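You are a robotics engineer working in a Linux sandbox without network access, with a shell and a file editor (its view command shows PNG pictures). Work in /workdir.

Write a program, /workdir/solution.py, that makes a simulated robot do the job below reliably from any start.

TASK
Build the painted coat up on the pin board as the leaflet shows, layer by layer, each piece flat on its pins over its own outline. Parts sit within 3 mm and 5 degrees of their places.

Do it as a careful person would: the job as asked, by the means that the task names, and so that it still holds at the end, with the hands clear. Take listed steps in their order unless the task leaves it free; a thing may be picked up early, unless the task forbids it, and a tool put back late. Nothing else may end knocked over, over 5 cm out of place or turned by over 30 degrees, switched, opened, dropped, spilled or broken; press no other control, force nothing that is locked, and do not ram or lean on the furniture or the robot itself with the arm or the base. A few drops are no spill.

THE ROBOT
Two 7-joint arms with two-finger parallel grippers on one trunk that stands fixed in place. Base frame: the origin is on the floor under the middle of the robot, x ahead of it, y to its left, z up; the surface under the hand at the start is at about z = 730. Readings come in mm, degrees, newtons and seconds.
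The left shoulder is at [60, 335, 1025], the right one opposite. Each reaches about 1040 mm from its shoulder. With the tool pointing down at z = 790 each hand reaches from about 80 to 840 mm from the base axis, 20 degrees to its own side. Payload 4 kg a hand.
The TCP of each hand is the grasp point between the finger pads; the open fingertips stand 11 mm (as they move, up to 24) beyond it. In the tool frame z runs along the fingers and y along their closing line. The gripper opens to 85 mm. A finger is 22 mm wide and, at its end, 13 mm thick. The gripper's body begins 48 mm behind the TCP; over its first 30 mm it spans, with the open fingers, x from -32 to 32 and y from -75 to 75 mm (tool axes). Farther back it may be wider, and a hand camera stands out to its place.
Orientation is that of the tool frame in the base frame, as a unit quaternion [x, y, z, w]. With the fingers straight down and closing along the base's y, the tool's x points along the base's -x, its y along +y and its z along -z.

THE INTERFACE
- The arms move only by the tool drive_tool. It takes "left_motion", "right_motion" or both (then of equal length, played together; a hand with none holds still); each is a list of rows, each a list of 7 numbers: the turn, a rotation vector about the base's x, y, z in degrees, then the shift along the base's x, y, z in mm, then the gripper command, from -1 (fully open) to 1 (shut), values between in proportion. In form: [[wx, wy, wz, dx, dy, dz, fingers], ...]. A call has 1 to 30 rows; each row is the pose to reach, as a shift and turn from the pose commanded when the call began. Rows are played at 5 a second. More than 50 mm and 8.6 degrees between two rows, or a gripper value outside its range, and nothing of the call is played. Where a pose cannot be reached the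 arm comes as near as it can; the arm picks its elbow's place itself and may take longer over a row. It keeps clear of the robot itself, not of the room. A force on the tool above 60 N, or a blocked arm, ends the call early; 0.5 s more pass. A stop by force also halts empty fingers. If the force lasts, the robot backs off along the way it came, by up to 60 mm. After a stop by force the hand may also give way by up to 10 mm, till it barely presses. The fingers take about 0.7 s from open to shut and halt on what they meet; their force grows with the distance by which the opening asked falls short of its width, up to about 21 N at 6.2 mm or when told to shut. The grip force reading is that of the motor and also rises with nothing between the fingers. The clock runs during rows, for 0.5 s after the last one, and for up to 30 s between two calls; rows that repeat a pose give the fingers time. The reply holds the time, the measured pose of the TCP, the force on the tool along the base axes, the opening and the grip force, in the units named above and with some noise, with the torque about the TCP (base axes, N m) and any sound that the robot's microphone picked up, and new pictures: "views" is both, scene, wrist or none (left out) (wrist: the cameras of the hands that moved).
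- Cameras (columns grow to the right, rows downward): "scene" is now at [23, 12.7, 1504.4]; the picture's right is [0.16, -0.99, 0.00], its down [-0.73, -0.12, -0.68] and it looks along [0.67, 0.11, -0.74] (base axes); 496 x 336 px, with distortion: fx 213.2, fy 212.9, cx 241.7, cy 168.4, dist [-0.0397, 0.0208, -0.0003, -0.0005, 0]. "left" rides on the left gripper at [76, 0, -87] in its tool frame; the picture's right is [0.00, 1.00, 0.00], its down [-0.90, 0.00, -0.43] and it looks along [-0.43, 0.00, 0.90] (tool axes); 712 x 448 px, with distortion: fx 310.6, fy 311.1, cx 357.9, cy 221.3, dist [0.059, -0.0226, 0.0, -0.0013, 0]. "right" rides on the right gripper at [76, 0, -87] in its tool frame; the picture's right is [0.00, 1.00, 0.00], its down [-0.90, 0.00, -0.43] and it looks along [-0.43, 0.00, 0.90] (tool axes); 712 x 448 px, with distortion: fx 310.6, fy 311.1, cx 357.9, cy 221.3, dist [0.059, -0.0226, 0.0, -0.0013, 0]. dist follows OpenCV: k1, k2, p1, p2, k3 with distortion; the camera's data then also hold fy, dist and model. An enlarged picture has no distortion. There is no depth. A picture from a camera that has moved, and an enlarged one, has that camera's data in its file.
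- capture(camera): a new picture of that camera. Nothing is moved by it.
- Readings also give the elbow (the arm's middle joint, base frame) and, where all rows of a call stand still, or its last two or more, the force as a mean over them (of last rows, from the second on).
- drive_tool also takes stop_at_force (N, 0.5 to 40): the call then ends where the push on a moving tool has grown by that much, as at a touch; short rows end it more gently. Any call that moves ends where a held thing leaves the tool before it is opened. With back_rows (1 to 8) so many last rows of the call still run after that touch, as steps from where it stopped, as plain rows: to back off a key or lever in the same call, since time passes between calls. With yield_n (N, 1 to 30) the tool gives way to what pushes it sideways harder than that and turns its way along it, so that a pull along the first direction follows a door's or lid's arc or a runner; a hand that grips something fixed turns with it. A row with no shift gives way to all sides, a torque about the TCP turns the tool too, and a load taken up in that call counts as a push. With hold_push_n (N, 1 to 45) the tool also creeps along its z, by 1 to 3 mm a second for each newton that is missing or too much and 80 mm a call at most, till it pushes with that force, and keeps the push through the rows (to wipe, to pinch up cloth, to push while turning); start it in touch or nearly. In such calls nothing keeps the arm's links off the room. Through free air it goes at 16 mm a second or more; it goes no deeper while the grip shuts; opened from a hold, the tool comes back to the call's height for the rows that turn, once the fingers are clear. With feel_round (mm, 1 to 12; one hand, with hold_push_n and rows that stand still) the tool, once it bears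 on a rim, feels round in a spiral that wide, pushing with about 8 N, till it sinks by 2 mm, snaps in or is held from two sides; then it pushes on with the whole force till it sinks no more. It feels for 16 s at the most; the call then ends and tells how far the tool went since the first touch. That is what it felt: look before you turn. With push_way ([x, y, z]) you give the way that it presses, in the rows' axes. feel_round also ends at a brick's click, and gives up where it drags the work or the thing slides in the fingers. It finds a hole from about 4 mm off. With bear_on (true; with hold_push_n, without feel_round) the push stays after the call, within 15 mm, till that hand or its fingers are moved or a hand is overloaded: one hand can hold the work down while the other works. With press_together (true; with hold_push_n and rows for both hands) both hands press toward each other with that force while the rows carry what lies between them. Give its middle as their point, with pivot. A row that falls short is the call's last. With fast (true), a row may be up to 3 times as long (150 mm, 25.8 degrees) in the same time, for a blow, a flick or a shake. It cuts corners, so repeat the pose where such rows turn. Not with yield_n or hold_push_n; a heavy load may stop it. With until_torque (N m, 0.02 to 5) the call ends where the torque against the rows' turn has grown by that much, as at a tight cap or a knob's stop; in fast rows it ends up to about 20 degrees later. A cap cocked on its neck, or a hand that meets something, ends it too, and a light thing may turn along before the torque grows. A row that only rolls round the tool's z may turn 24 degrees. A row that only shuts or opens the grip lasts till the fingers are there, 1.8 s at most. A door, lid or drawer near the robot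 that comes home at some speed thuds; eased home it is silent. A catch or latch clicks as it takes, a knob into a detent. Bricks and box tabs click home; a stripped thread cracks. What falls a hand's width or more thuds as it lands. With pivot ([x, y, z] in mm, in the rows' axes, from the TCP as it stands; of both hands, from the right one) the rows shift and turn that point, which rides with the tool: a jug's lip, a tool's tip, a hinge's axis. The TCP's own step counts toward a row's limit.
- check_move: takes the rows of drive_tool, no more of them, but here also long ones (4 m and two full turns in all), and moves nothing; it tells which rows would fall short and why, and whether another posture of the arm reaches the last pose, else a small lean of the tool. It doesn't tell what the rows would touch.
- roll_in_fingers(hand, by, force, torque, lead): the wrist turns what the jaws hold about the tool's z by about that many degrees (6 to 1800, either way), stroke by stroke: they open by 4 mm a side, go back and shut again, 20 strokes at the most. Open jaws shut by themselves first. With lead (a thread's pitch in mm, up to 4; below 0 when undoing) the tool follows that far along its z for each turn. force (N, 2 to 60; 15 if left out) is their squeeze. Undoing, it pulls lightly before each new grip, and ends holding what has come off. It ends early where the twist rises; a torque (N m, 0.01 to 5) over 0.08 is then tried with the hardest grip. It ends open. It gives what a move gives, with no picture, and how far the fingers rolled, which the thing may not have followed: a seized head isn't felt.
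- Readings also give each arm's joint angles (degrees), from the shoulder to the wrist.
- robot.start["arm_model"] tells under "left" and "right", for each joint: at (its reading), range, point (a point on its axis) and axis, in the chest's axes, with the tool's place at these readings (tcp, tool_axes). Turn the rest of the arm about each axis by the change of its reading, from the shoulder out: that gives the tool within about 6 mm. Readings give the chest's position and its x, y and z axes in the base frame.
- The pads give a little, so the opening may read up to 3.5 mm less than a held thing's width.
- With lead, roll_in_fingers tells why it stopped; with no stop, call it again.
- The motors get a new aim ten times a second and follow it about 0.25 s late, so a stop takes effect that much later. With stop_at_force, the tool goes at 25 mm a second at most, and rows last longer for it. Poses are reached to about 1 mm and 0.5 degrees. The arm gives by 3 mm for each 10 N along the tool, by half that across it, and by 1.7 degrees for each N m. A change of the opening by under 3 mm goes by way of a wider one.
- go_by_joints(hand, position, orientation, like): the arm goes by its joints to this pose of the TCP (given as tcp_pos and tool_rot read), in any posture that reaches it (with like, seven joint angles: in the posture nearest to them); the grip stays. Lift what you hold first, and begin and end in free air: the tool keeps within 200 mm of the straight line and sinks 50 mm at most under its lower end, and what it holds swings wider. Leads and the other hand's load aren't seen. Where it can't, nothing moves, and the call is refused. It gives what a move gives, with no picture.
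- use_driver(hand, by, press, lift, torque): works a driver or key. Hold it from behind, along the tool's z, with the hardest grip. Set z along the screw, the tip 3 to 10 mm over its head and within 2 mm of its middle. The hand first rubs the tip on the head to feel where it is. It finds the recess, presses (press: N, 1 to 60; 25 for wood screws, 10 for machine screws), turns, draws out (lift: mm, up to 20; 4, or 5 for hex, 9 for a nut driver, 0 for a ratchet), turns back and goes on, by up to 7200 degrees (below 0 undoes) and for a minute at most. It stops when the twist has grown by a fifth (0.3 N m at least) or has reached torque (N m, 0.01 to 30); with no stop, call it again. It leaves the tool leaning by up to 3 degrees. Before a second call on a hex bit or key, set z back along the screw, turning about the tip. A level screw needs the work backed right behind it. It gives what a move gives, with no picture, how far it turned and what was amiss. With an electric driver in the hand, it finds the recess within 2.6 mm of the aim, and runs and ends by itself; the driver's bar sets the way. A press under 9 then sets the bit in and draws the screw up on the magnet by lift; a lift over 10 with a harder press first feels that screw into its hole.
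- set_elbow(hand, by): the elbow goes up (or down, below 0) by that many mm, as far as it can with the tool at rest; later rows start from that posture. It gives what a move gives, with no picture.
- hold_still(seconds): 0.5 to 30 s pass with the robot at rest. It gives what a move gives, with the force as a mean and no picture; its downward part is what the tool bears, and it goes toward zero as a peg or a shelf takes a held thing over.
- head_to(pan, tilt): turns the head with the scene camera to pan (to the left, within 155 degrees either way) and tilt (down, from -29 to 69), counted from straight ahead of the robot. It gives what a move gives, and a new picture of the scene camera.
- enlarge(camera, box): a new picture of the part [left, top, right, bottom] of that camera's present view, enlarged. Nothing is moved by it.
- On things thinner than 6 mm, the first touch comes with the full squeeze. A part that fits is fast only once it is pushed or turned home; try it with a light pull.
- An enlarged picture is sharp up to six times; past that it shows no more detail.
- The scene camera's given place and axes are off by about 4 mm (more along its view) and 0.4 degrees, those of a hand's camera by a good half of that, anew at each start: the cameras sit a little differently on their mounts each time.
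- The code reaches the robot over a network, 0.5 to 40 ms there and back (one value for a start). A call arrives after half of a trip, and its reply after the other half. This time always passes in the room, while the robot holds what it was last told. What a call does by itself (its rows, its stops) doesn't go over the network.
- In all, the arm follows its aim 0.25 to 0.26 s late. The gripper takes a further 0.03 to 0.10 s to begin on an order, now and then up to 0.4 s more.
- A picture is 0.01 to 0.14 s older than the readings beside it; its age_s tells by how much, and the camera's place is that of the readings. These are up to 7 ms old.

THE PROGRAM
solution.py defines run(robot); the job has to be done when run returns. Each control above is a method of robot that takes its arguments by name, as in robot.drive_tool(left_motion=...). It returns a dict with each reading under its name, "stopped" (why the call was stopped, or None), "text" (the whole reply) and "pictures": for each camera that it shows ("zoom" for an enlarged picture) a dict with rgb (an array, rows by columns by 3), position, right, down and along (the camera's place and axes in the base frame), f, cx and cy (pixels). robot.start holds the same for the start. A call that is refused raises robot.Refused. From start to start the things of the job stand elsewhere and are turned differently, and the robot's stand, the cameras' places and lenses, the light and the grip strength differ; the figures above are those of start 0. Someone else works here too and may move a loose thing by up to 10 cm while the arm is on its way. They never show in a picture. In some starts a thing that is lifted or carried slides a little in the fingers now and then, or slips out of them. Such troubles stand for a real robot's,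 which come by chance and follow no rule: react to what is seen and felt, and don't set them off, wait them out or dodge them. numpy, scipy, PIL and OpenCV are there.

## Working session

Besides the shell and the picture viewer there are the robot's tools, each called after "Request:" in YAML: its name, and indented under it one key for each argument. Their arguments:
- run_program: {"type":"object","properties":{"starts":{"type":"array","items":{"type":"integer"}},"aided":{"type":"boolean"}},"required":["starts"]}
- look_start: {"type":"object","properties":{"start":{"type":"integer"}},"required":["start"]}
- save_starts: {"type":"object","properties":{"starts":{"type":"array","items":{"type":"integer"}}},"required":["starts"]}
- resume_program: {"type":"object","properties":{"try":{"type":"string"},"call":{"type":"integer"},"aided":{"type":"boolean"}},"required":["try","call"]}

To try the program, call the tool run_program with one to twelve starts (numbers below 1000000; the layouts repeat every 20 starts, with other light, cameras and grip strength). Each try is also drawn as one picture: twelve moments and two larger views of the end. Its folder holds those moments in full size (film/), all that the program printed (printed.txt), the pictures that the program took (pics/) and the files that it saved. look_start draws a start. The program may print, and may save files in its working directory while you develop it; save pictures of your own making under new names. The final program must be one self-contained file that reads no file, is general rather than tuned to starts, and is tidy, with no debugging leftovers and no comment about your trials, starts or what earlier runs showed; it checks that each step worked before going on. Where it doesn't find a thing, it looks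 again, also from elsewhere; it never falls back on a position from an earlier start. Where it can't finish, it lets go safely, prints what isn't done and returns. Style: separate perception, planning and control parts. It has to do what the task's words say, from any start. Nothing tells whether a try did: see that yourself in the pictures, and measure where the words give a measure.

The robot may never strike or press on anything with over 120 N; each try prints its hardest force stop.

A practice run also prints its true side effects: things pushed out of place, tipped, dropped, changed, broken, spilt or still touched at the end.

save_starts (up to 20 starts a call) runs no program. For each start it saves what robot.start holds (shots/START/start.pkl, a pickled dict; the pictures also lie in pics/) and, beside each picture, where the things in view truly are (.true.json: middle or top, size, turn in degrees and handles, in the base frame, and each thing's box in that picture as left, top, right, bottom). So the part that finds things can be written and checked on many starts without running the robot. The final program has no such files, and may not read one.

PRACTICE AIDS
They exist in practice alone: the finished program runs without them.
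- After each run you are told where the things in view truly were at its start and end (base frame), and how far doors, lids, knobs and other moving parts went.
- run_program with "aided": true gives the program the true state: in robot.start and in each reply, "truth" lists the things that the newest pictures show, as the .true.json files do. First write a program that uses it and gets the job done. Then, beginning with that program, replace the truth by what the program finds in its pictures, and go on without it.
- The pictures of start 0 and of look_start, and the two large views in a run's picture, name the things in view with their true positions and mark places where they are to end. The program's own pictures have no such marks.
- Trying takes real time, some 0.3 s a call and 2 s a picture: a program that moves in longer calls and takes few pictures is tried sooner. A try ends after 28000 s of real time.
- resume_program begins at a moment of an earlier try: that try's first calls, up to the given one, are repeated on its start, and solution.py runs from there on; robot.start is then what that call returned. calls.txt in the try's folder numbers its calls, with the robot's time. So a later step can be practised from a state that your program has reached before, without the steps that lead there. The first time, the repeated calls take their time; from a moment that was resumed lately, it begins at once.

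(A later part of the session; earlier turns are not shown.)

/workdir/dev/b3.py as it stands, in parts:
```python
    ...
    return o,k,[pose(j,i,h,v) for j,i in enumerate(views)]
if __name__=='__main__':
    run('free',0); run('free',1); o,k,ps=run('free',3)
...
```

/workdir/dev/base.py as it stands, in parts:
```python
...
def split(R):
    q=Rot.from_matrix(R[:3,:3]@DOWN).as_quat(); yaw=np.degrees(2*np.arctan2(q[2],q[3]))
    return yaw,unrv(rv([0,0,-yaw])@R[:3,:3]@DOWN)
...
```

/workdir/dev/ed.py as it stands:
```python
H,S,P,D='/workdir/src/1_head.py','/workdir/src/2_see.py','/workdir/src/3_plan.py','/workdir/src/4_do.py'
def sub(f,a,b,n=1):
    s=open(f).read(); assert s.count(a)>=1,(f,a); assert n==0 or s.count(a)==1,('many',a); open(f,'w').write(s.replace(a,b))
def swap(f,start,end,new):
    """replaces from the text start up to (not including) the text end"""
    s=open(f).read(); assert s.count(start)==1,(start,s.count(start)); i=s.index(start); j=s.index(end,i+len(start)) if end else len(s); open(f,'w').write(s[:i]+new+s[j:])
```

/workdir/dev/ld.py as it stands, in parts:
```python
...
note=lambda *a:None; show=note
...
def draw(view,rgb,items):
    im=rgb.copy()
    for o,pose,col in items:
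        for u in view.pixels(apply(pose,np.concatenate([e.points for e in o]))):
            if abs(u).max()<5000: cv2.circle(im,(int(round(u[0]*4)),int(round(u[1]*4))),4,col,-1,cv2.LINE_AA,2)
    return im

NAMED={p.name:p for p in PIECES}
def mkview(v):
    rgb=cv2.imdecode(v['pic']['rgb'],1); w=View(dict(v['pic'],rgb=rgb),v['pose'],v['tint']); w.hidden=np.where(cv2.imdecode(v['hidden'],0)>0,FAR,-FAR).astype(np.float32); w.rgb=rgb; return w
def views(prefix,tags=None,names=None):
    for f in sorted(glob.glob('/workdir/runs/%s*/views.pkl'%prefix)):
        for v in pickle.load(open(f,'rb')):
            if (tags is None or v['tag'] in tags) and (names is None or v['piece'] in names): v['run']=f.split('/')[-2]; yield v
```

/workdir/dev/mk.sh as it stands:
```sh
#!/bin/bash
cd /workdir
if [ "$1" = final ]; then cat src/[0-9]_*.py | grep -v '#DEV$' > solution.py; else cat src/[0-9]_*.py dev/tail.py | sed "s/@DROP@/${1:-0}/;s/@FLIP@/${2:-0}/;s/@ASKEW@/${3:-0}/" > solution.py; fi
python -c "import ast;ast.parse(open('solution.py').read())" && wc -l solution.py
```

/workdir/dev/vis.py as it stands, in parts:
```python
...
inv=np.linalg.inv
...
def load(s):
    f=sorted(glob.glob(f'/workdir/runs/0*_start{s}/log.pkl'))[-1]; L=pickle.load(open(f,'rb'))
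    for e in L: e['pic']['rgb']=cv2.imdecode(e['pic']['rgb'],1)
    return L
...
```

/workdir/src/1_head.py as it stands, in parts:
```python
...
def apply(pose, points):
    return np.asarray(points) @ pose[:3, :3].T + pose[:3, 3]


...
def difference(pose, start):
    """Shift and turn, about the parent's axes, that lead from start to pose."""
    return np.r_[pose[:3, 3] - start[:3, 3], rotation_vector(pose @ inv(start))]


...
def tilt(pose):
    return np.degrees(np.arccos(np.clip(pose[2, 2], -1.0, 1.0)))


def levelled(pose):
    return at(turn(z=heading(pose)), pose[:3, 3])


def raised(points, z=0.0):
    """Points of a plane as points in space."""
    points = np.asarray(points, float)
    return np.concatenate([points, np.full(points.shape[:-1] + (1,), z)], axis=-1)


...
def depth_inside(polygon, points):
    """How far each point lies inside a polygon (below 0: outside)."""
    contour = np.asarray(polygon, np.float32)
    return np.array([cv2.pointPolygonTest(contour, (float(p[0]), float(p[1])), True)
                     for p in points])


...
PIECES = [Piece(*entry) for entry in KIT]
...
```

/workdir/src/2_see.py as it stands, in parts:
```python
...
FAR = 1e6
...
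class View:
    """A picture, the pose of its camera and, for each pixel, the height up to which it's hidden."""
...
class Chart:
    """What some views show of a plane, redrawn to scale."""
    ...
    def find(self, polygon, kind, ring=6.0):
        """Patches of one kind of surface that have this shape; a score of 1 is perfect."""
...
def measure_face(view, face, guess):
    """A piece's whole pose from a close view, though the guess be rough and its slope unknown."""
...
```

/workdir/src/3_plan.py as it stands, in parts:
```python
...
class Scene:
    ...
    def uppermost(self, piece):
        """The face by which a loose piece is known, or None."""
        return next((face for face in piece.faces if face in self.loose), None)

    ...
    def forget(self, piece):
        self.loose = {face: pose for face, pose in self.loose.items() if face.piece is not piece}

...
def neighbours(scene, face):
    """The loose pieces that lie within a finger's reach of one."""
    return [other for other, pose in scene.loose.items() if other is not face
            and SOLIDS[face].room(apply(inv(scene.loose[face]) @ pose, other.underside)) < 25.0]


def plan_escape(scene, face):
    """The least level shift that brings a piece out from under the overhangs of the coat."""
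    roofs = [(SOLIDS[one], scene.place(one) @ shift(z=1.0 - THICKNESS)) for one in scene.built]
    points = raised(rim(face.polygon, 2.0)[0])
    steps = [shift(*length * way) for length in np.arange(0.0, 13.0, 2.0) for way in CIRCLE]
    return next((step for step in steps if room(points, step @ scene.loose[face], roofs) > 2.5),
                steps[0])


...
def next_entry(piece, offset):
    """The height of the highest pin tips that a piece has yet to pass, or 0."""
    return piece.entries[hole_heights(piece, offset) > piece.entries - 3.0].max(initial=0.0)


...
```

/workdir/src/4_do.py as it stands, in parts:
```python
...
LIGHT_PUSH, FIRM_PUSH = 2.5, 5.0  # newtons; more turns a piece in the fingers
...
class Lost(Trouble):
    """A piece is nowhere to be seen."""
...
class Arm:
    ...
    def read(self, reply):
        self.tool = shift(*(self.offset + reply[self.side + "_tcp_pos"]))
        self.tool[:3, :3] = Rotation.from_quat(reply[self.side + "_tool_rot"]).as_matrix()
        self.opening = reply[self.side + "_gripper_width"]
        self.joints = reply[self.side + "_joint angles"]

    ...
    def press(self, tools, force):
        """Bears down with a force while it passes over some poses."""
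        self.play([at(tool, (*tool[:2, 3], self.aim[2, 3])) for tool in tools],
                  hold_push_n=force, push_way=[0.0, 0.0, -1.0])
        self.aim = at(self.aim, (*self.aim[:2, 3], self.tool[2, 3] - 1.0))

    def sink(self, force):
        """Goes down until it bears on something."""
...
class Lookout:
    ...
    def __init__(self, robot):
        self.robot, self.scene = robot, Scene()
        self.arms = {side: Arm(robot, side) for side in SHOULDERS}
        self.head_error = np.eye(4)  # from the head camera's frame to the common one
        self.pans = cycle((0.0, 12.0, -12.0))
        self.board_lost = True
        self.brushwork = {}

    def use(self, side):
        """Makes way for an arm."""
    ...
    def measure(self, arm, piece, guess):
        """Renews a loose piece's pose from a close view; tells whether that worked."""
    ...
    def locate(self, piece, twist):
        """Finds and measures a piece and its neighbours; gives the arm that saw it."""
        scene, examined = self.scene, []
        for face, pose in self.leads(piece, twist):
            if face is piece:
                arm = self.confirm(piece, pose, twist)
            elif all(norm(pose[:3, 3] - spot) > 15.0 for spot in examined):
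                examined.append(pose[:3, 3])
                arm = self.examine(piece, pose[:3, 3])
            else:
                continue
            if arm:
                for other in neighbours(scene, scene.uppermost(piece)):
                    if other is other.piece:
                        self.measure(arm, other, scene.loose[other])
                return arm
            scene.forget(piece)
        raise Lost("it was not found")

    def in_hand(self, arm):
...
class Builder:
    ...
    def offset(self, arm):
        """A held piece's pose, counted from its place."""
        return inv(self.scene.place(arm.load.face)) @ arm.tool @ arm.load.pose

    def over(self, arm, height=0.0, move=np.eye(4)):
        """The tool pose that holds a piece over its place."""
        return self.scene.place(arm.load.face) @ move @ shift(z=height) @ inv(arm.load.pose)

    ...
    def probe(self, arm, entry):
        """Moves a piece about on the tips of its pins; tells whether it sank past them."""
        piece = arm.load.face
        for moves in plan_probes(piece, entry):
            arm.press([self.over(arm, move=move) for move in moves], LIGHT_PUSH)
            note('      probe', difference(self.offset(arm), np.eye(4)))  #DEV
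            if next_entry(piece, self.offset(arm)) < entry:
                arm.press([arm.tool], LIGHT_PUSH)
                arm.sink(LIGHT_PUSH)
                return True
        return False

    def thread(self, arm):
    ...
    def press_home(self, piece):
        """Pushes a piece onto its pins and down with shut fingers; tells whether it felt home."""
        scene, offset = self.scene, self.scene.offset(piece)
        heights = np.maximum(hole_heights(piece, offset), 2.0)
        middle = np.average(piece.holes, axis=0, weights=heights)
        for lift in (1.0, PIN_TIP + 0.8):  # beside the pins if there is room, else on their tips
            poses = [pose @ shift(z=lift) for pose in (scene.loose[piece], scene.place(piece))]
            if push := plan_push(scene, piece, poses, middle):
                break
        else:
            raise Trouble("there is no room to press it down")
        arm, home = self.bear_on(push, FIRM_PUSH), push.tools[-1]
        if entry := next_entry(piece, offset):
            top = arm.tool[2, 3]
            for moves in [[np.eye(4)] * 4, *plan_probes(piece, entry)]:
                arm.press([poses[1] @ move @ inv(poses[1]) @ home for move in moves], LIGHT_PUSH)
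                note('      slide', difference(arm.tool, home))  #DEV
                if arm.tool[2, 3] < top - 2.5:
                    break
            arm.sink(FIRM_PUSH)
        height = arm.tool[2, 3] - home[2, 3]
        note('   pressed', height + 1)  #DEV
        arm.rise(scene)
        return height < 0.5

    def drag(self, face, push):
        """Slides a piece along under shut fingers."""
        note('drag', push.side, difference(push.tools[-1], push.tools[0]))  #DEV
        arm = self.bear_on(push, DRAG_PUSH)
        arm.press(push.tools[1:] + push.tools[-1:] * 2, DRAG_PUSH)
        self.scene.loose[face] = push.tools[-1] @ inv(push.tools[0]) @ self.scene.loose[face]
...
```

```bash
cd /workdir && cat > dev/e34.py <<'EOF'
from ed import *
sub(P, '''def plan_escape(scene, face):''', '''def ousts(scene, face, other):
    """Whether a piece has been seen in the very room where another is believed to lie."""
    top = apply(inv(scene.loose[face]) @ scene.loose[other], raised(other.inside))
    return np.any((depth_inside(face.polygon, top) > 3.0) & (top[:, 2] > -face.thickness / 2))


def plan_escape(scene, face):''')
sub(D, '''                for other in neighbours(scene, scene.uppermost(piece)):
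                    if other is other.piece:
                        self.measure(arm, other, scene.loose[other])
                return arm
            scene.forget(piece)
        raise Lost("it was not found")
''', '''                self.check_neighbours(arm, scene.uppermost(piece))
                return arm
            scene.forget(piece)
        raise Lost("it was not found")

    def check_neighbours(self, arm, face):
        """Measures what lies beside a piece, and forgets what can't be there or is missed again."""
        scene = self.scene
        for other in neighbours(scene, face):
            if other is other.piece and self.measure(arm, other, scene.loose[other]):
                self.missed.discard(other)
            elif other in self.missed or ousts(scene, face, other):
                note('   FORGOT', other.piece.name, other in self.missed)  #DEV
                del scene.loose[other]
            else:
                self.missed.add(other)
''')
sub(D, '''        self.brushwork = {}
''', '''        self.brushwork = {}
        self.missed = set()  # neighbours that were not seen when last looked for
''')
EOF
cd dev && python e34.py && cd .. && dev/mk.sh && cat dev/ld.py && grep -E "^\[(17[5-9]|18[0-9]|36[5-9]|37[0-9]|38[0-2])\]" runs/035_start58/log.txt | cut -c1-150
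```

```text
2344 solution.py
import os; os.environ["OPENBLAS_NUM_THREADS"]="1"
import sys,glob,pickle,time,os
for f in sorted(glob.glob('/workdir/src/[0-9]_*.py')): exec(compile(open(f).read(),f,'exec'))
note=lambda *a:None; show=note
np.set_printoptions(precision=2,suppress=True,linewidth=220)
from vis import sheet,load,STARTS
TN=dict(zip(['left olive sleeve','right olive sleeve','olive underlayer','chestnut bodice','violet collar','chestnut checked skirt panel','brown checked skirt panel','cream belt','cream belt ties'],PIECES))
def tpose(t):
    p=TN[t['name']]; c=(p.polygon.min(0)+p.polygon.max(0))/2
    return shift(*t['centre'])@turn(z=t['yaw'])@shift(-c[0],-c[1],4.5)
def toolpose(e):
    M=shift(*e['p']); M[:3,:3]=Rotation.from_quat(e['q']).as_matrix(); return M
MOUNT0=frame((0,1,0),(-0.902,0,-0.4317),(-0.4317,0,0.902),(75.6,0,-87))
def draw(view,rgb,items):
    im=rgb.copy()
    for o,pose,col in items:
        for u in view.pixels(apply(pose,np.concatenate([e.points for e in o]))):
            if abs(u).max()<5000: cv2.circle(im,(int(round(u[0]*4)),int(round(u[1]*4))),4,col,-1,cv2.LINE_AA,2)
    return im

NAMED={p.name:p for p in PIECES}
def mkview(v):
    rgb=cv2.imdecode(v['pic']['rgb'],1); w=View(dict(v['pic'],rgb=rgb),v['pose'],v['tint']); w.hidden=np.where(cv2.imdecode(v['hidden'],0)>0,FAR,-FAR).astype(np.float32); w.rgb=rgb; return w
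def views(prefix,tags=None,names=None):
    for f in sorted(glob.glob('/workdir/runs/%s*/views.pkl'%prefix)):
        for v in pickle.load(open(f,'rb')):
            if (tags is None or v['tag'] in tags) and (names is None or v['piece'] in names): v['run']=f.split('/')[-2]; yield v
[176]       steadied 0.85 0.84 [-0.98 -0.01 -1.34 -0.08  0.53  0.01]
[176]    in_hand #42 collar q 0.84 seen 0.68 [468.98  23.31 789.87] tilt 0.1 [-0.5  -0.07  0.    0.    0.01  0.02] 27.7 
[177]    board #43  q 0.83 seen 0.23 [380.31  30.71 749.32] tilt 0.0 [-0.33 -0.08 -0.06  0.    0.01  0.01]
[178]    settle [-0.55 -0.25 -0.18 -0.05 -0.02 -0.04] 1
[178]    ready 11.0 0.61
[179]       sink [469.6  23.3 803.5]
[180]       sink [469.6  23.3 803.5]
[180]    STALL collar 0 11.0 10.89
[181]       probe [-0.93  1.24 10.88 -0.02 -0.06  0.04]
[182]       probe [ 1.03 -0.29  9.88 -0.13  0.05  0.15]
[183]       probe [-0.74 -0.29  9.78 -0.13 -0.06  0.15]
[184]       probe [ 0.8  -0.59  8.58 -0.14  0.16  0.15]
[185]       probe [-0.7   0.41  6.88 -0.13 -0.18 -0.07]
[187]       sink [469.1  23.7 792.4]
[188]       sink [469.1  23.7 792.4]
[188]    DOWN collar 0 [-0.73  0.44 -0.22 -0.02 -0.06 -0.07]
[365]    board #88  q 0.97 seen 0.26 [381.23  31.55 749.32] tilt 0.0 [ 0.05  0.27 -0.06  0.   -0.01 -0.02]
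[366]    settle [ 0.21  0.1  -0.04  0.12 -0.03 -0.21] 1
[366]    ready 11.0 0.26
[367]       sink [367.57  43.09 815.11]
[367]    STALL belt ties 0 11.0 13.39
[368]       probe [-0.86  0.01 13.43  0.08 -0.12  0.09]
[369]       probe [-0.19 -0.33 13.25 -0.03 -0.01  0.2 ]
[370]       probe [-0.47 -0.12 13.34 -0.03 -0.13 -0.02]
[371]       probe [ 0.57 -0.66 12.16 -0.15  0.11  0.09]
[372]       probe [-0.34 -0.35 10.55 -0.15 -0.24 -0.02]
[373]       probe [ 0.88 -0.46  8.66 -0.15  0.11  0.2 ]
[374]       probe [-0.44 -0.32  7.24 -0.04 -0.24 -0.02]
[376]       sink [367.27  43.39 806.31]
[377]       sink [367.67  43.39 805.11]
[377]    DOWN belt ties 0 [-0.34 -0.12  3.44 -0.04 -0.24 -0.02]
[378]    on_pins #89 belt ties q 0.75 seen 0.72 [362.41  44.94 788.46] tilt 0.3 [-0.03 -0.01  3.07  0.32 -0.13 -0.02]
[380]       sink [367.67  43.39 803.01]
[380]    DOWN belt ties 1 [ 0.01 -0.03  0.97  0.13  0.32 -0.02]
```

```bash
cd /workdir && nproc && cat > dev/t50.py <<'EOF'
"""cross fits: can a rival piece pass the close check on another's picture?"""
import pickle,glob,sys,os,numpy as np,cv2
from multiprocessing import Pool
src=''.join(open(f).read() for f in sorted(glob.glob('/workdir/src/[0-9]_*.py')))
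src='\n'.join(l for l in src.split('\n') if not l.endswith('#DEV'))
exec(src)
def one(d):
    cv2.setNumThreads(1)
    out=[]
    for v in pickle.load(open(d+'/views.pkl','rb')):
        if v['tag']!='measure' or v['q']<0.8: continue
        pic=dict(v['pic']); pic['rgb']=cv2.imdecode(pic['rgb'],1)
        view=View(pic,v['pose'],v['tint']); view.hidden[cv2.imdecode(v['hidden'],0)>0]=FAR
        own=[p for p in PIECES if p.name==v['piece']][0]
        if any(o[0]==own.name for o in out): continue
        ch=Chart([view],levelled(v['fit']),(300.,300.),1.5)
        for r in PIECES:
            if r is own or r.paint!=own.paint: continue
            ms=ch.find(r.polygon,r.paint)
            ms=[m for m in ms if norm((m.pose-v['fit'])[:2,3])<own.radius][:1]
            q=max([measure_face(view,r,m.pose).quality for m in ms],default=0)
            out.append((own.name,r.name,q,ms[0].score if ms else 0))
    return out
if __name__=='__main__':
    from collections import defaultdict
    T=defaultdict(list)
    with Pool(4) as p:
        for out in p.map(one,sorted(glob.glob('/workdir/runs/033*'))):
            for a,b,q,s in out: T[a,b].append((q,s))
    for k,v in T.items(): print(k,len(v),np.max(v,axis=0).round(2))
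EOF
OMP_NUM_THREADS=1 timeout 560 python dev/t50.py
```

```text
2
('left sleeve', 'right sleeve') 10 [0.39 0.82]
('left sleeve', 'underlayer') 10 [0.2  0.53]
('right sleeve', 'left sleeve') 10 [0.38 0.83]
('right sleeve', 'underlayer') 10 [0.21 0.47]
('underlayer', 'left sleeve') 10 [0.37 0.81]
('underlayer', 'right sleeve') 10 [0.93 0.93]
('bodice', 'chestnut skirt panel') 10 [0.26 0.49]
('bodice', 'brown skirt panel') 10 [0.4  0.51]
('chestnut skirt panel', 'bodice') 10 [0.3  0.58]
('chestnut skirt panel', 'brown skirt panel') 10 [0.36 0.82]
('belt ties', 'belt') 10 [0.7  0.51]
('brown skirt panel', 'bodice') 10 [0.23 0.61]
('brown skirt panel', 'chestnut skirt panel') 10 [0.37 0.8 ]
('belt', 'belt ties') 10 [0.38 0.23]
```

```bash
cd /workdir && cat > dev/e35.py <<'EOF'
from ed import *
sub(D, '''            arm.press([self.over(arm, move=move) for move in moves], LIGHT_PUSH)
            note('      probe', difference(self.offset(arm), np.eye(4)))  #DEV
            if next_entry(piece, self.offset(arm)) < entry:
                arm.press([arm.tool], LIGHT_PUSH)
                arm.sink(LIGHT_PUSH)
                return True
        return False
''', '''            height = arm.tool[2, 3]
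            arm.press([self.over(arm, move=move) for move in moves], LIGHT_PUSH)
            note('      probe', difference(self.offset(arm), np.eye(4)))  #DEV
            if arm.tool[2, 3] < height - 0.7 or next_entry(piece, self.offset(arm)) < entry:
                arm.press([arm.tool], LIGHT_PUSH)
                arm.sink(LIGHT_PUSH)
                if next_entry(piece, self.offset(arm)) < entry:
                    return True
        return False
''')
EOF
cd dev && python e35.py && cd .. && dev/mk.sh && cat > dev/t51.py <<'EOF'
from ld import *
ims=[]
for v in views('03',['measure'],['belt ties','underlayer']):
    if v['q']<0.8: continue
    own=NAMED[v['piece']]; r=NAMED['belt' if own.paint=='cream' else 'right sleeve']
    view=mkview(v); ch=Chart([view],levelled(v['fit']),(300.,300.),1.5)
    ms=[m for m in ch.find(r.polygon,r.paint) if norm((m.pose-v['fit'])[:2,3])<own.radius][:2]
    for m in ms:
        f=measure_face(view,r,m.pose)
        if f.quality>0.55:
            print(v['run'],v['n'],own.name,r.name,round(f.quality,2),round(m.score,2),(inv(v['fit'])@f.pose)[:3,3],round(tilt(f.pose)))
            im=draw(view,view.rgb,[(r.outline,f.pose,(0,0,255))]); ims.append(cv2.resize(im,(400,252),interpolation=cv2.INTER_AREA))
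ims=ims[:12]
while len(ims)%4: ims.append(ims[0]*0)
cv2.imwrite('a.png',np.vstack([np.hstack(ims[i:i+4]) for i in range(0,len(ims),4)])[...,::-1])
EOF
cd dev && timeout 570 python t51.py
```

```text
2346 solution.py
030_start20 64 belt ties belt 0.72 0.47 [ -8.05 -25.51   1.61] 37
030_start20 100 belt ties belt 0.67 0.42 [ 9.95 -3.87 -0.81] 58
030_start20 100 belt ties belt 0.64 0.41 [ -7.64 -23.67  -0.65] 60
030_start20 101 belt ties belt 0.66 0.37 [10.13 -3.51 -2.94] 49
030_start20 101 belt ties belt 0.57 0.33 [-7.23 -9.01  0.77] 45
030_start23 100 belt ties belt 0.65 0.43 [10.26 -4.57  1.66] 44
030_start23 100 belt ties belt 0.58 0.43 [-6.56 -9.83  2.09] 36
030_start23 101 belt ties belt 0.59 0.34 [ 9.94 15.86 -3.01] 53
030_start23 101 belt ties belt 0.57 0.33 [-7.1  -2.06 -0.58] 48
030_start29 130 belt ties belt 0.65 0.4 [ -7.51 -26.03  -0.48] 38
030_start29 130 belt ties belt 0.56 0.38 [-7.49 -9.79  0.92] 61
030_start29 131 belt ties belt 0.61 0.4 [ -7.52 -24.21   0.1 ] 52
030_start29 131 belt ties belt 0.66 0.39 [10.02 -2.19 -0.71] 50
033_start40 52 belt ties belt 0.7 0.51 [ -8.07 -25.58   1.68] 36
033_start40 79 belt ties belt 0.63 0.43 [ -7.62 -23.88  -0.82] 56
033_start40 79 belt ties belt 0.67 0.43 [10.03 -3.81 -0.07] 55
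033_start40 80 belt ties belt 0.64 0.44 [10.07 -2.94 -1.8 ] 48
033_start40 80 belt ties belt 0.62 0.42 [ -7.77 -23.41  -3.75] 51
033_start41 59 belt ties belt 0.57 0.37 [-7.05 -0.35 -0.68] 43
033_start41 59 belt ties belt 0.64 0.37 [ 9.4  13.05 -2.94] 63
033_start41 77 belt ties belt 0.65 0.4 [10.27 -4.55  1.75] 43
033_start41 77 belt ties belt 0.57 0.4 [-6.68 -6.3   1.38] 35
033_start41 78 belt ties belt 0.57 0.37 [ 9.91 16.16 -2.59] 53
033_start41 78 belt ties belt 0.68 0.36 [9.89 2.89 5.24] 51
033_start42 73 belt ties belt 0.65 0.41 [10.13 -4.5   1.28] 46
033_start42 73 belt ties belt 0.63 0.38 [10.05 10.88  0.46] 64
033_start42 74 belt ties belt 0.65 0.39 [10.09 -2.92 -1.81] 50
033_start42 74 belt ties belt 0.59 0.36 [ 9.7   6.08 -0.57] 58
033_start43 11 underlayer right sleeve 0.94 0.7 [70.96 83.63  0.05] 1
033_start43 76 belt ties belt 0.65 0.4 [10.25 -4.53  1.61] 43
033_start43 76 belt ties belt 0.58 0.4 [-6.54 -8.54  1.99] 35
033_start43 77 belt ties belt 0.59 0.39 [ 9.91 16.01 -2.95] 53
033_start43 77 belt ties belt 0.67 0.36 [9.85 3.21 6.35] 50
033_start44 77 belt ties belt 0.69 0.4 [10.36 -4.96 -1.28] 43
033_start44 77 belt ties belt 0.66 0.4 [ -7.77 -25.76   1.07] 42
033_start44 78 belt ties belt 0.66 0.44 [10.05 -1.84 -0.65] 49
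033_start44 78 belt ties belt 0.62 0.4 [ -7.68 -22.64  -3.  ] 51
033_start45 77 belt ties belt 0.68 0.45 [ 9.99 -5.14  0.31] 58
033_start45 77 belt ties belt 0.64 0.43 [ 9.89  9.46 -0.45] 53
033_start45 78 belt ties belt 0.69 0.39 [ 9.72 -5.71  5.61] 57
033_start45 78 belt ties belt 0.68 0.37 [ -7.52 -25.94   0.71] 58
033_start45 80 belt ties belt 0.68 0.43 [ 9.86 -5.13  1.03] 45
033_start45 80 belt ties belt 0.67 0.38 [ -7.52 -26.21  -0.78] 44
033_start45 81 belt ties belt 0.7 0.46 [ 9.49 -6.62  9.57] 56
033_start45 81 belt ties belt 0.67 0.45 [ -7.56 -26.16   0.33] 55
033_start46 85 belt ties belt 0.65 0.42 [ -7.82 -23.48   2.21] 40
033_start46 85 belt ties belt 0.67 0.41 [10.07 -4.52 -0.22] 40
033_start46 86 belt ties belt 0.62 0.41 [ -7.77 -23.73  -4.25] 50
033_start46 86 belt ties belt 0.57 0.37 [-7.14 -2.4  -1.42] 44
033_start47 11 underlayer right sleeve 0.93 0.93 [-81.96 -27.12   0.68] 1
033_start47 84 belt ties belt 0.68 0.43 [10.31 -4.55 -1.77] 46
033_start47 84 belt ties belt 0.65 0.4 [ -7.67 -25.76   0.82] 46
033_start47 85 belt ties belt 0.7 0.41 [ 9.62 -5.91  8.65] 57
033_start47 85 belt ties belt 0.57 0.35 [-7.16 -6.39  0.39] 49
033_start48 73 belt ties belt 0.6 0.39 [-7.07 -3.53 -1.16] 30
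033_start48 73 belt ties belt 0.61 0.38 [-6.77 10.04 -3.22] 27
033_start48 74 belt ties belt 0.59 0.35 [-6.88  2.56 -1.91] 39
033_start48 74 belt ties belt 0.64 0.35 [9.7  4.32 5.05] 50
033_start49 75 belt ties belt 0.67 0.4 [ 9.52 -4.46  1.77] 39
033_start49 75 belt ties belt 0.67 0.36 [ -7.31 -26.14  -1.4 ] 38
033_start49 76 belt ties belt 0.6 0.42 [ -7.56 -23.92  -1.16] 50
033_start49 76 belt ties belt 0.66 0.41 [10.03 -2.19 -0.92] 49
035_start58 82 belt ties belt 0.65 0.52 [ -7.48 -25.9    1.23] 54
035_start58 82 belt ties belt 0.68 0.5 [ 9.96 -5.03  0.48] 56
035_start58 83 belt ties belt 0.7 0.42 [ 9.57 -6.47  9.07] 57
035_start58 83 belt ties belt 0.66 0.39 [ 9.96  8.05 -1.35] 51
```

Request:
run_program:
  starts: [58,60,61,62,63,64,65,66,67,68,69,78]
  aided: false

```text
start 58: the program ran to its end; ended at 608 s after 359 calls; force stops 0; side effects: none; picture: runs/036_start58/film.png
truly, at the start (base frame, mm): left olive sleeve middle [455.0, 367.0, 742.0], turned 13.0 degrees; right olive sleeve middle [370.0, 257.0, 742.0], turned -90.0 degrees; olive underlayer middle [370.0, 171.0, 742.0], turned -90.0 degrees; chestnut checked skirt panel middle [330.0, -105.0, 742.0], turned -90.0 degrees; brown checked skirt panel middle [335.0, -364.0, 739.0], turned -175.0 degrees; chestnut bodice middle [552.0, -232.0, 742.0], turned -159.0 degrees; violet collar middle [436.0, -170.0, 742.0], turned 38.0 degrees; cream belt ties middle [275.0, -201.0, 742.0], turned 20.0 degrees; cream belt middle [384.0, -214.0, 742.0], turned 83.0 degrees; pin board middle [380.0, 30.0, 763.0], turned -90.0 degrees; coat work mat middle [390.0, 30.0, 734.0], turned -90.0 degrees; coat leaflet middle [706.0, 64.0, 863.0], turned -81.0 degrees
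truly, at the end (base frame, mm): left olive sleeve middle [402.0, 73.0, 754.0], turned -90.0 degrees; right olive sleeve middle [401.0, -13.0, 754.0], turned -90.0 degrees; olive underlayer middle [384.0, 32.0, 763.0], turned -90.0 degrees; chestnut checked skirt panel middle [347.0, 54.0, 772.0], turned -90.0 degrees; brown checked skirt panel middle [347.0, 9.0, 772.0], turned -90.0 degrees; chestnut bodice middle [421.0, 32.0, 772.0], turned -90.0 degrees; violet collar middle [468.0, 22.0, 772.0], turned -90.0 degrees; cream belt ties middle [355.0, 43.0, 781.0], turned -90.0 degrees; cream belt middle [406.0, 30.0, 781.0], turned -90.0 degrees; pan tray leaflet middle [756.0, 740.0, 1123.0], turned 90.0 degrees
The coat is built.
calls 359 pictures 114 cpu 79 t [608.1]

start 60: the program ran to its end; ended at 535 s after 318 calls; force stops 0; side effects: none; picture: runs/036_start60/film.png
truly, at the start (base frame, mm): left olive sleeve middle [457.0, 379.0, 742.0], turned -45.0 degrees; right olive sleeve middle [520.0, 257.0, 742.0], turned -90.0 degrees; olive underlayer middle [520.0, 171.0, 742.0], turned -90.0 degrees; chestnut checked skirt panel middle [525.0, -90.0, 742.0], turned -91.0 degrees; brown checked skirt panel middle [624.0, -335.0, 741.0], turned 160.0 degrees; chestnut bodice middle [435.0, -359.0, 734.0], turned 162.0 degrees; violet collar middle [383.0, 17.0, 742.0], turned 77.0 degrees; cream belt ties middle [647.0, -103.0, 742.0], turned -40.0 degrees; cream belt middle [693.0, -181.0, 742.0], turned -86.0 degrees; pin board middle [530.0, 30.0, 763.0], turned -90.0 degrees; coat work mat middle [540.0, 30.0, 734.0], turned -90.0 degrees; coat leaflet middle [834.0, 1.0, 863.0], turned -92.0 degrees
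truly, at the end (base frame, mm): left olive sleeve middle [551.0, 73.0, 754.0], turned -90.0 degrees; right olive sleeve middle [551.0, -13.0, 754.0], turned -90.0 degrees; olive underlayer middle [534.0, 32.0, 763.0], turned -90.0 degrees; chestnut checked skirt panel middle [497.0, 54.0, 772.0], turned -90.0 degrees; brown checked skirt panel middle [497.0, 9.0, 772.0], turned -90.0 degrees; chestnut bodice middle [571.0, 32.0, 772.0], turned -90.0 degrees; violet collar middle [617.0, 22.0, 772.0], turned -90.0 degrees; cream belt ties middle [504.0, 43.0, 781.0], turned -90.0 degrees; cream belt middle [556.0, 31.0, 781.0], turned -90.0 degrees
The coat is built.
calls 318 pictures 109 cpu 83 t [534.5]

start 61: the program ran to its end; ended at 677 s after 377 calls; force stops 0; side effects: none; picture: runs/036_start61/film.png
truly, at the start (base frame, mm): left olive sleeve middle [503.0, 370.0, 734.0], turned -93.0 degrees; right olive sleeve middle [400.0, 241.0, 742.0], turned -163.0 degrees; olive underlayer middle [470.0, 121.0, 742.0], turned -90.0 degrees; chestnut checked skirt panel middle [430.0, -155.0, 742.0], turned -90.0 degrees; brown checked skirt panel middle [412.0, -315.0, 742.0], turned -175.0 degrees; chestnut bodice middle [549.0, -170.0, 742.0], turned -94.0 degrees; violet collar middle [643.0, -343.0, 742.0], turned 77.0 degrees; cream belt ties middle [473.0, -405.0, 739.0], turned 9.0 degrees; cream belt middle [536.0, -343.0, 742.0], turned -36.0 degrees; pin board middle [480.0, -20.0, 763.0], turned -90.0 degrees; coat work mat middle [490.0, -20.0, 734.0], turned -90.0 degrees; coat leaflet middle [780.0, 22.0, 863.0], turned -88.0 degrees
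truly, at the end (base frame, mm): left olive sleeve middle [502.0, 23.0, 754.0], turned -90.0 degrees; right olive sleeve middle [501.0, -63.0, 754.0], turned -89.0 degrees; olive underlayer middle [484.0, -18.0, 763.0], turned -90.0 degrees; chestnut checked skirt panel middle [447.0, 4.0, 772.0], turned -90.0 degrees; brown checked skirt panel middle [447.0, -41.0, 772.0], turned -90.0 degrees; chestnut bodice middle [521.0, -18.0, 772.0], turned -90.0 degrees; violet collar middle [567.0, -27.0, 772.0], turned -90.0 degrees; cream belt ties middle [454.0, -6.0, 781.0], turned -90.0 degrees; cream belt middle [505.0, -19.0, 781.0], turned -89.0 degrees
right sleeve: it slipped out of the fingers
belt: it slipped out of the fingers
belt ties: it slipped out of the fingers
The coat is built.
calls 377 pictures 140 cpu 115 t [677.5]

start 62: the program ran to its end; ended at 592 s after 332 calls; force stops 0; side effects: none; picture: runs/036_start62/film.png
truly, at the start (base frame, mm): left olive sleeve middle [413.0, 327.0, 742.0], turned -70.0 degrees; right olive sleeve middle [481.0, 470.0, 738.0], turned 67.0 degrees; olive underlayer middle [429.0, 218.0, 742.0], turned 81.0 degrees; chestnut checked skirt panel middle [484.0, -215.0, 742.0], turned -86.0 degrees; brown checked skirt panel middle [430.0, -132.0, 742.0], turned -90.0 degrees; chestnut bodice middle [624.0, -130.0, 742.0], turned -80.0 degrees; violet collar middle [342.0, -264.0, 742.0], turned 167.0 degrees; cream belt ties middle [425.0, -344.0, 734.0], turned -5.0 degrees; cream belt middle [508.0, -309.0, 734.0], turned -174.0 degrees; pin board middle [480.0, 80.0, 763.0], turned -90.0 degrees; coat work mat middle [490.0, 80.0, 734.0], turned -90.0 degrees; coat leaflet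 middle [795.0, 54.0, 863.0], turned -88.0 degrees
truly, at the end (base frame, mm): left olive sleeve middle [502.0, 122.0, 754.0], turned -90.0 degrees; right olive sleeve middle [502.0, 37.0, 754.0], turned -90.0 degrees; olive underlayer middle [484.0, 82.0, 763.0], turned -90.0 degrees; chestnut checked skirt panel middle [447.0, 104.0, 772.0], turned -90.0 degrees; brown checked skirt panel middle [447.0, 59.0, 772.0], turned -90.0 degrees; chestnut bodice middle [521.0, 82.0, 772.0], turned -90.0 degrees; violet collar middle [568.0, 73.0, 772.0], turned -90.0 degrees; cream belt ties middle [454.0, 93.0, 781.0], turned -90.0 degrees; cream belt middle [506.0, 80.0, 781.0], turned -90.0 degrees
The coat is built.
calls 332 pictures 108 cpu 90 t [592.2]

start 63: the program ran to its end; ended at 537 s after 318 calls; force stops 0; side effects: none; picture: runs/036_start63/film.png
truly, at the start (base frame, mm): left olive sleeve middle [549.0, 335.0, 742.0], turned 35.0 degrees; right olive sleeve middle [570.0, 207.0, 742.0], turned -90.0 degrees; olive underlayer middle [639.0, 136.0, 742.0], turned 89.0 degrees; chestnut checked skirt panel middle [530.0, -155.0, 742.0], turned -90.0 degrees; brown checked skirt panel middle [461.0, -336.0, 742.0], turned -14.0 degrees; chestnut bodice middle [689.0, -349.0, 742.0], turned 162.0 degrees; violet collar middle [703.0, -265.0, 742.0], turned -19.0 degrees; cream belt ties middle [557.0, -391.0, 740.0], turned 14.0 degrees; cream belt middle [739.0, -141.0, 742.0], turned 102.0 degrees; pin board middle [580.0, -20.0, 763.0], turned -90.0 degrees; coat work mat middle [590.0, -20.0, 734.0], turned -90.0 degrees; coat leaflet middle [893.0, -49.0, 863.0], turned -89.0 degrees
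truly, at the end (base frame, mm): left olive sleeve middle [602.0, 24.0, 754.0], turned -90.0 degrees; right olive sleeve middle [601.0, -63.0, 754.0], turned -90.0 degrees; olive underlayer middle [583.0, -17.0, 763.0], turned -90.0 degrees; chestnut checked skirt panel middle [547.0, 5.0, 772.0], turned -90.0 degrees; brown checked skirt panel middle [547.0, -40.0, 772.0], turned -90.0 degrees; chestnut bodice middle [621.0, -17.0, 772.0], turned -90.0 degrees; violet collar middle [667.0, -26.0, 772.0], turned -90.0 degrees; cream belt ties middle [554.0, -6.0, 781.0], turned -90.0 degrees; cream belt middle [605.0, -19.0, 781.0], turned -90.0 degrees
The coat is built.
calls 318 pictures 109 cpu 82 t [537.3]

start 64: the program ran to its end; ended at 567 s after 337 calls; force stops 0; side effects: none; picture: runs/036_start64/film.png
truly, at the start (base frame, mm): left olive sleeve middle [431.0, 219.0, 742.0], turned 39.0 degrees; right olive sleeve middle [420.0, 107.0, 742.0], turned -90.0 degrees; olive underlayer middle [420.0, 21.0, 742.0], turned -90.0 degrees; chestnut checked skirt panel middle [380.0, -255.0, 742.0], turned -90.0 degrees; brown checked skirt panel middle [380.0, -332.0, 742.0], turned -90.0 degrees; chestnut bodice middle [472.0, -499.0, 739.0], turned 93.0 degrees; violet collar middle [436.0, -416.0, 742.0], turned -171.0 degrees; cream belt ties middle [544.0, -266.0, 742.0], turned 146.0 degrees; cream belt middle [597.0, -406.0, 742.0], turned 121.0 degrees; coat leaflet middle [760.0, -129.0, 863.0], turned -92.0 degrees; pin board middle [430.0, -120.0, 763.0], turned -90.0 degrees; coat work mat middle [440.0, -120.0, 734.0], turned -90.0 degrees
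truly, at the end (base frame, mm): left olive sleeve middle [451.0, -78.0, 754.0], turned -90.0 degrees; right olive sleeve middle [451.0, -164.0, 754.0], turned -90.0 degrees; olive underlayer middle [434.0, -118.0, 763.0], turned -90.0 degrees; chestnut checked skirt panel middle [397.0, -95.0, 772.0], turned -90.0 degrees; brown checked skirt panel middle [397.0, -141.0, 772.0], turned -90.0 degrees; chestnut bodice middle [471.0, -119.0, 772.0], turned -90.0 degrees; violet collar middle [517.0, -128.0, 772.0], turned -90.0 degrees; cream belt ties middle [404.0, -108.0, 781.0], turned -90.0 degrees; cream belt middle [456.0, -119.0, 781.0], turned -90.0 degrees; pan tray leaflet middle [806.0, 590.0, 1123.0], turned 90.0 degrees
brown skirt panel: it slipped out of the fingers
The coat is built.
calls 337 pictures 113 cpu 81 t [566.8]

start 65: the program ran to its end; ended at 564 s after 320 calls; force stops 0; side effects: none; picture: runs/036_start65/film.png
truly, at the start (base frame, mm): left olive sleeve middle [367.0, 399.0, 741.0], turned 23.0 degrees; right olive sleeve middle [523.0, 285.0, 742.0], turned 56.0 degrees; olive underlayer middle [420.0, 171.0, 742.0], turned -90.0 degrees; chestnut checked skirt panel middle [401.0, -86.0, 742.0], turned -91.0 degrees; brown checked skirt panel middle [291.0, -326.0, 742.0], turned -174.0 degrees; chestnut bodice middle [525.0, -230.0, 742.0], turned -90.0 degrees; violet collar middle [471.0, -216.0, 742.0], turned -103.0 degrees; cream belt ties middle [436.0, -301.0, 742.0], turned 80.0 degrees; cream belt middle [616.0, -266.0, 741.0], turned -41.0 degrees; pin board middle [430.0, 30.0, 763.0], turned -90.0 degrees; coat work mat middle [440.0, 30.0, 734.0], turned -90.0 degrees; coat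 leaflet middle [759.0, 71.0, 863.0], turned -88.0 degrees
truly, at the end (base frame, mm): left olive sleeve middle [451.0, 73.0, 754.0], turned -90.0 degrees; right olive sleeve middle [450.0, -14.0, 754.0], turned -90.0 degrees; olive underlayer middle [434.0, 32.0, 763.0], turned -90.0 degrees; chestnut checked skirt panel middle [397.0, 54.0, 772.0], turned -90.0 degrees; brown checked skirt panel middle [397.0, 9.0, 772.0], turned -90.0 degrees; chestnut bodice middle [470.0, 32.0, 772.0], turned -90.0 degrees; violet collar middle [517.0, 22.0, 772.0], turned -90.0 degrees; cream belt ties middle [403.0, 43.0, 781.0], turned -90.0 degrees; cream belt middle [455.0, 31.0, 781.0], turned -90.0 degrees
collar: it slipped out of the fingers
The coat is built.
calls 320 pictures 113 cpu 86 t [564.0]

start 66: the program ran to its end; ended at 569 s after 322 calls; force stops 0; side effects: none; picture: runs/036_start66/film.png
truly, at the start (base frame, mm): left olive sleeve middle [392.0, 426.0, 742.0], turned 144.0 degrees; right olive sleeve middle [537.0, 342.0, 742.0], turned -104.0 degrees; olive underlayer middle [507.0, 231.0, 742.0], turned 94.0 degrees; chestnut checked skirt panel middle [380.0, -55.0, 742.0], turned -90.0 degrees; brown checked skirt panel middle [380.0, -132.0, 742.0], turned -90.0 degrees; chestnut bodice middle [609.0, -203.0, 742.0], turned 7.0 degrees; violet collar middle [544.0, -264.0, 742.0], turned 31.0 degrees; cream belt ties middle [437.0, -261.0, 742.0], turned -113.0 degrees; cream belt middle [576.0, 1.0, 742.0], turned 119.0 degrees; pin board middle [430.0, 80.0, 763.0], turned -90.0 degrees; coat work mat middle [440.0, 80.0, 734.0], turned -90.0 degrees; coat leaflet middle [763.0, 68.0, 863.0], turned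 -81.0 degrees
truly, at the end (base frame, mm): left olive sleeve middle [451.0, 122.0, 754.0], turned -90.0 degrees; right olive sleeve middle [450.0, 36.0, 754.0], turned -90.0 degrees; olive underlayer middle [433.0, 81.0, 763.0], turned -90.0 degrees; chestnut checked skirt panel middle [397.0, 104.0, 772.0], turned -90.0 degrees; brown checked skirt panel middle [397.0, 59.0, 772.0], turned -90.0 degrees; chestnut bodice middle [471.0, 81.0, 772.0], turned -91.0 degrees; violet collar middle [517.0, 73.0, 772.0], turned -90.0 degrees; cream belt ties middle [404.0, 93.0, 781.0], turned -90.0 degrees; cream belt middle [455.0, 81.0, 781.0], turned -90.0 degrees
The coat is built.
calls 322 pictures 108 cpu 85 t [568.8]

start 67: the program ran to its end; ended at 635 s after 375 calls; force stops 0; side effects: none; picture: runs/036_start67/film.png
truly, at the start (base frame, mm): left olive sleeve middle [455.0, 336.0, 742.0], turned -32.0 degrees; right olive sleeve middle [430.0, 204.0, 742.0], turned 94.0 degrees; olive underlayer middle [470.0, 121.0, 742.0], turned -90.0 degrees; chestnut checked skirt panel middle [461.0, -213.0, 742.0], turned 103.0 degrees; brown checked skirt panel middle [442.0, -292.0, 742.0], turned 93.0 degrees; chestnut bodice middle [670.0, -287.0, 741.0], turned -151.0 degrees; violet collar middle [330.0, -71.0, 742.0], turned -61.0 degrees; cream belt ties middle [516.0, -435.0, 734.0], turned 116.0 degrees; cream belt middle [337.0, -303.0, 742.0], turned -68.0 degrees; pin board middle [480.0, -20.0, 763.0], turned -90.0 degrees; coat work mat middle [490.0, -20.0, 734.0], turned -90.0 degrees; coat leaflet middle [789.0, 18.0, 863.0], turned -88.0 degrees
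truly, at the end (base frame, mm): left olive sleeve middle [503.0, 23.0, 754.0], turned -90.0 degrees; right olive sleeve middle [501.0, -64.0, 754.0], turned -90.0 degrees; olive underlayer middle [485.0, -18.0, 763.0], turned -90.0 degrees; chestnut checked skirt panel middle [447.0, 5.0, 772.0], turned -90.0 degrees; brown checked skirt panel middle [447.0, -41.0, 772.0], turned -90.0 degrees; chestnut bodice middle [522.0, -18.0, 772.0], turned -91.0 degrees; violet collar middle [568.0, -28.0, 772.0], turned -90.0 degrees; cream belt ties middle [455.0, -7.0, 781.0], turned -91.0 degrees; cream belt middle [507.0, -19.0, 781.0], turned -90.0 degrees
collar: the fingers missed it
brown skirt panel: it slipped out of the fingers
The coat is built.
calls 375 pictures 117 cpu 87 t [635.3]

start 68: the program ran to its end; ended at 554 s after 331 calls; force stops 0; side effects: none; picture: runs/036_start68/film.png
truly, at the start (base frame, mm): left olive sleeve middle [415.0, 232.0, 742.0], turned 11.0 degrees; right olive sleeve middle [420.0, 107.0, 742.0], turned -90.0 degrees; olive underlayer middle [420.0, 21.0, 742.0], turned -90.0 degrees; chestnut checked skirt panel middle [469.0, -295.0, 742.0], turned -120.0 degrees; brown checked skirt panel middle [563.0, -416.0, 742.0], turned 68.0 degrees; chestnut bodice middle [579.0, -197.0, 742.0], turned -90.0 degrees; violet collar middle [373.0, -346.0, 742.0], turned -106.0 degrees; cream belt ties middle [362.0, -477.0, 741.0], turned -41.0 degrees; cream belt middle [329.0, -254.0, 742.0], turned -68.0 degrees; pin board middle [430.0, -120.0, 763.0], turned -90.0 degrees; coat work mat middle [440.0, -120.0, 734.0], turned -90.0 degrees; coat leaflet middle [749.0, -125.0, 863.0], turned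 -98.0 degrees
truly, at the end (base frame, mm): left olive sleeve middle [451.0, -77.0, 754.0], turned -90.0 degrees; right olive sleeve middle [451.0, -163.0, 754.0], turned -90.0 degrees; olive underlayer middle [434.0, -118.0, 763.0], turned -90.0 degrees; chestnut checked skirt panel middle [397.0, -96.0, 772.0], turned -90.0 degrees; brown checked skirt panel middle [396.0, -141.0, 772.0], turned -90.0 degrees; chestnut bodice middle [471.0, -118.0, 772.0], turned -90.0 degrees; violet collar middle [517.0, -128.0, 772.0], turned -90.0 degrees; cream belt ties middle [403.0, -107.0, 781.0], turned -90.0 degrees; cream belt middle [455.0, -119.0, 781.0], turned -90.0 degrees; pan tray leaflet middle [806.0, 590.0, 1123.0], turned 90.0 degrees
The coat is built.
calls 331 pictures 108 cpu 83 t [554.1]

start 69: the program ran to its end; ended at 837 s after 526 calls; force stops 0; side effects: none; picture: runs/036_start69/film.png
truly, at the start (base frame, mm): left olive sleeve middle [331.0, 454.0, 740.0], turned -54.0 degrees; right olive sleeve middle [370.0, 307.0, 742.0], turned -90.0 degrees; olive underlayer middle [370.0, 221.0, 742.0], turned -90.0 degrees; chestnut checked skirt panel middle [330.0, -55.0, 742.0], turned -90.0 degrees; brown checked skirt panel middle [330.0, -132.0, 742.0], turned -90.0 degrees; chestnut bodice middle [545.0, -182.0, 742.0], turned 16.0 degrees; violet collar middle [504.0, -87.0, 742.0], turned -114.0 degrees; cream belt ties middle [461.0, -324.0, 734.0], turned -155.0 degrees; cream belt middle [353.0, -264.0, 742.0], turned -35.0 degrees; coat leaflet middle [709.0, 164.0, 863.0], turned -98.0 degrees; pin board middle [380.0, 80.0, 763.0], turned -90.0 degrees; coat work mat middle [390.0, 80.0, 734.0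], turned -90.0 degrees
truly, at the end (base frame, mm): left olive sleeve middle [403.0, 121.0, 754.0], turned -91.0 degrees; right olive sleeve middle [401.0, 35.0, 754.0], turned -90.0 degrees; olive underlayer middle [385.0, 80.0, 763.0], turned -91.0 degrees; chestnut checked skirt panel middle [348.0, 103.0, 772.0], turned -90.0 degrees; brown checked skirt panel middle [348.0, 58.0, 772.0], turned -91.0 degrees; chestnut bodice middle [422.0, 79.0, 772.0], turned -91.0 degrees; violet collar middle [468.0, 70.0, 772.0], turned -91.0 degrees; cream belt ties middle [355.0, 91.0, 781.0], turned -90.0 degrees; cream belt middle [406.0, 79.0, 781.0], turned -90.0 degrees
right sleeve: it slipped out of the fingers
belt: it slipped out of the fingers
belt: it would not go on its pins
belt ties: it slipped out of the fingers
The coat is built.
calls 526 pictures 148 cpu 104 t [837.2]

start 78: the program ran to its end; ended at 597 s after 345 calls; force stops 0; side effects: none; picture: runs/036_start78/film.png
truly, at the start (base frame, mm): left olive sleeve middle [455.0, 367.0, 742.0], turned 13.0 degrees; right olive sleeve middle [370.0, 257.0, 742.0], turned -90.0 degrees; olive underlayer middle [370.0, 171.0, 742.0], turned -90.0 degrees; chestnut checked skirt panel middle [330.0, -105.0, 742.0], turned -90.0 degrees; brown checked skirt panel middle [335.0, -364.0, 739.0], turned -175.0 degrees; chestnut bodice middle [552.0, -232.0, 742.0], turned -159.0 degrees; violet collar middle [436.0, -170.0, 742.0], turned 38.0 degrees; cream belt ties middle [275.0, -201.0, 742.0], turned 20.0 degrees; cream belt middle [384.0, -214.0, 742.0], turned 83.0 degrees; pin board middle [380.0, 30.0, 763.0], turned -90.0 degrees; coat work mat middle [390.0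, 30.0, 734.0], turned -90.0 degrees; coat leaflet middle [706.0, 64.0, 863.0], turned -81.0 degrees
truly, at the end (base frame, mm): left olive sleeve middle [402.0, 72.0, 754.0], turned -90.0 degrees; right olive sleeve middle [402.0, -14.0, 754.0], turned -90.0 degrees; olive underlayer middle [384.0, 32.0, 763.0], turned -90.0 degrees; chestnut checked skirt panel middle [347.0, 54.0, 772.0], turned -90.0 degrees; brown checked skirt panel middle [347.0, 9.0, 772.0], turned -90.0 degrees; chestnut bodice middle [421.0, 31.0, 772.0], turned -90.0 degrees; violet collar middle [467.0, 22.0, 772.0], turned -90.0 degrees; cream belt ties middle [354.0, 43.0, 781.0], turned -91.0 degrees; cream belt middle [405.0, 30.0, 781.0], turned -90.0 degrees; pan tray leaflet middle [756.0, 740.0, 1123.0], turned 90.0 degrees
The coat is built.
calls 345 pictures 115 cpu 84 t [597.4]
```

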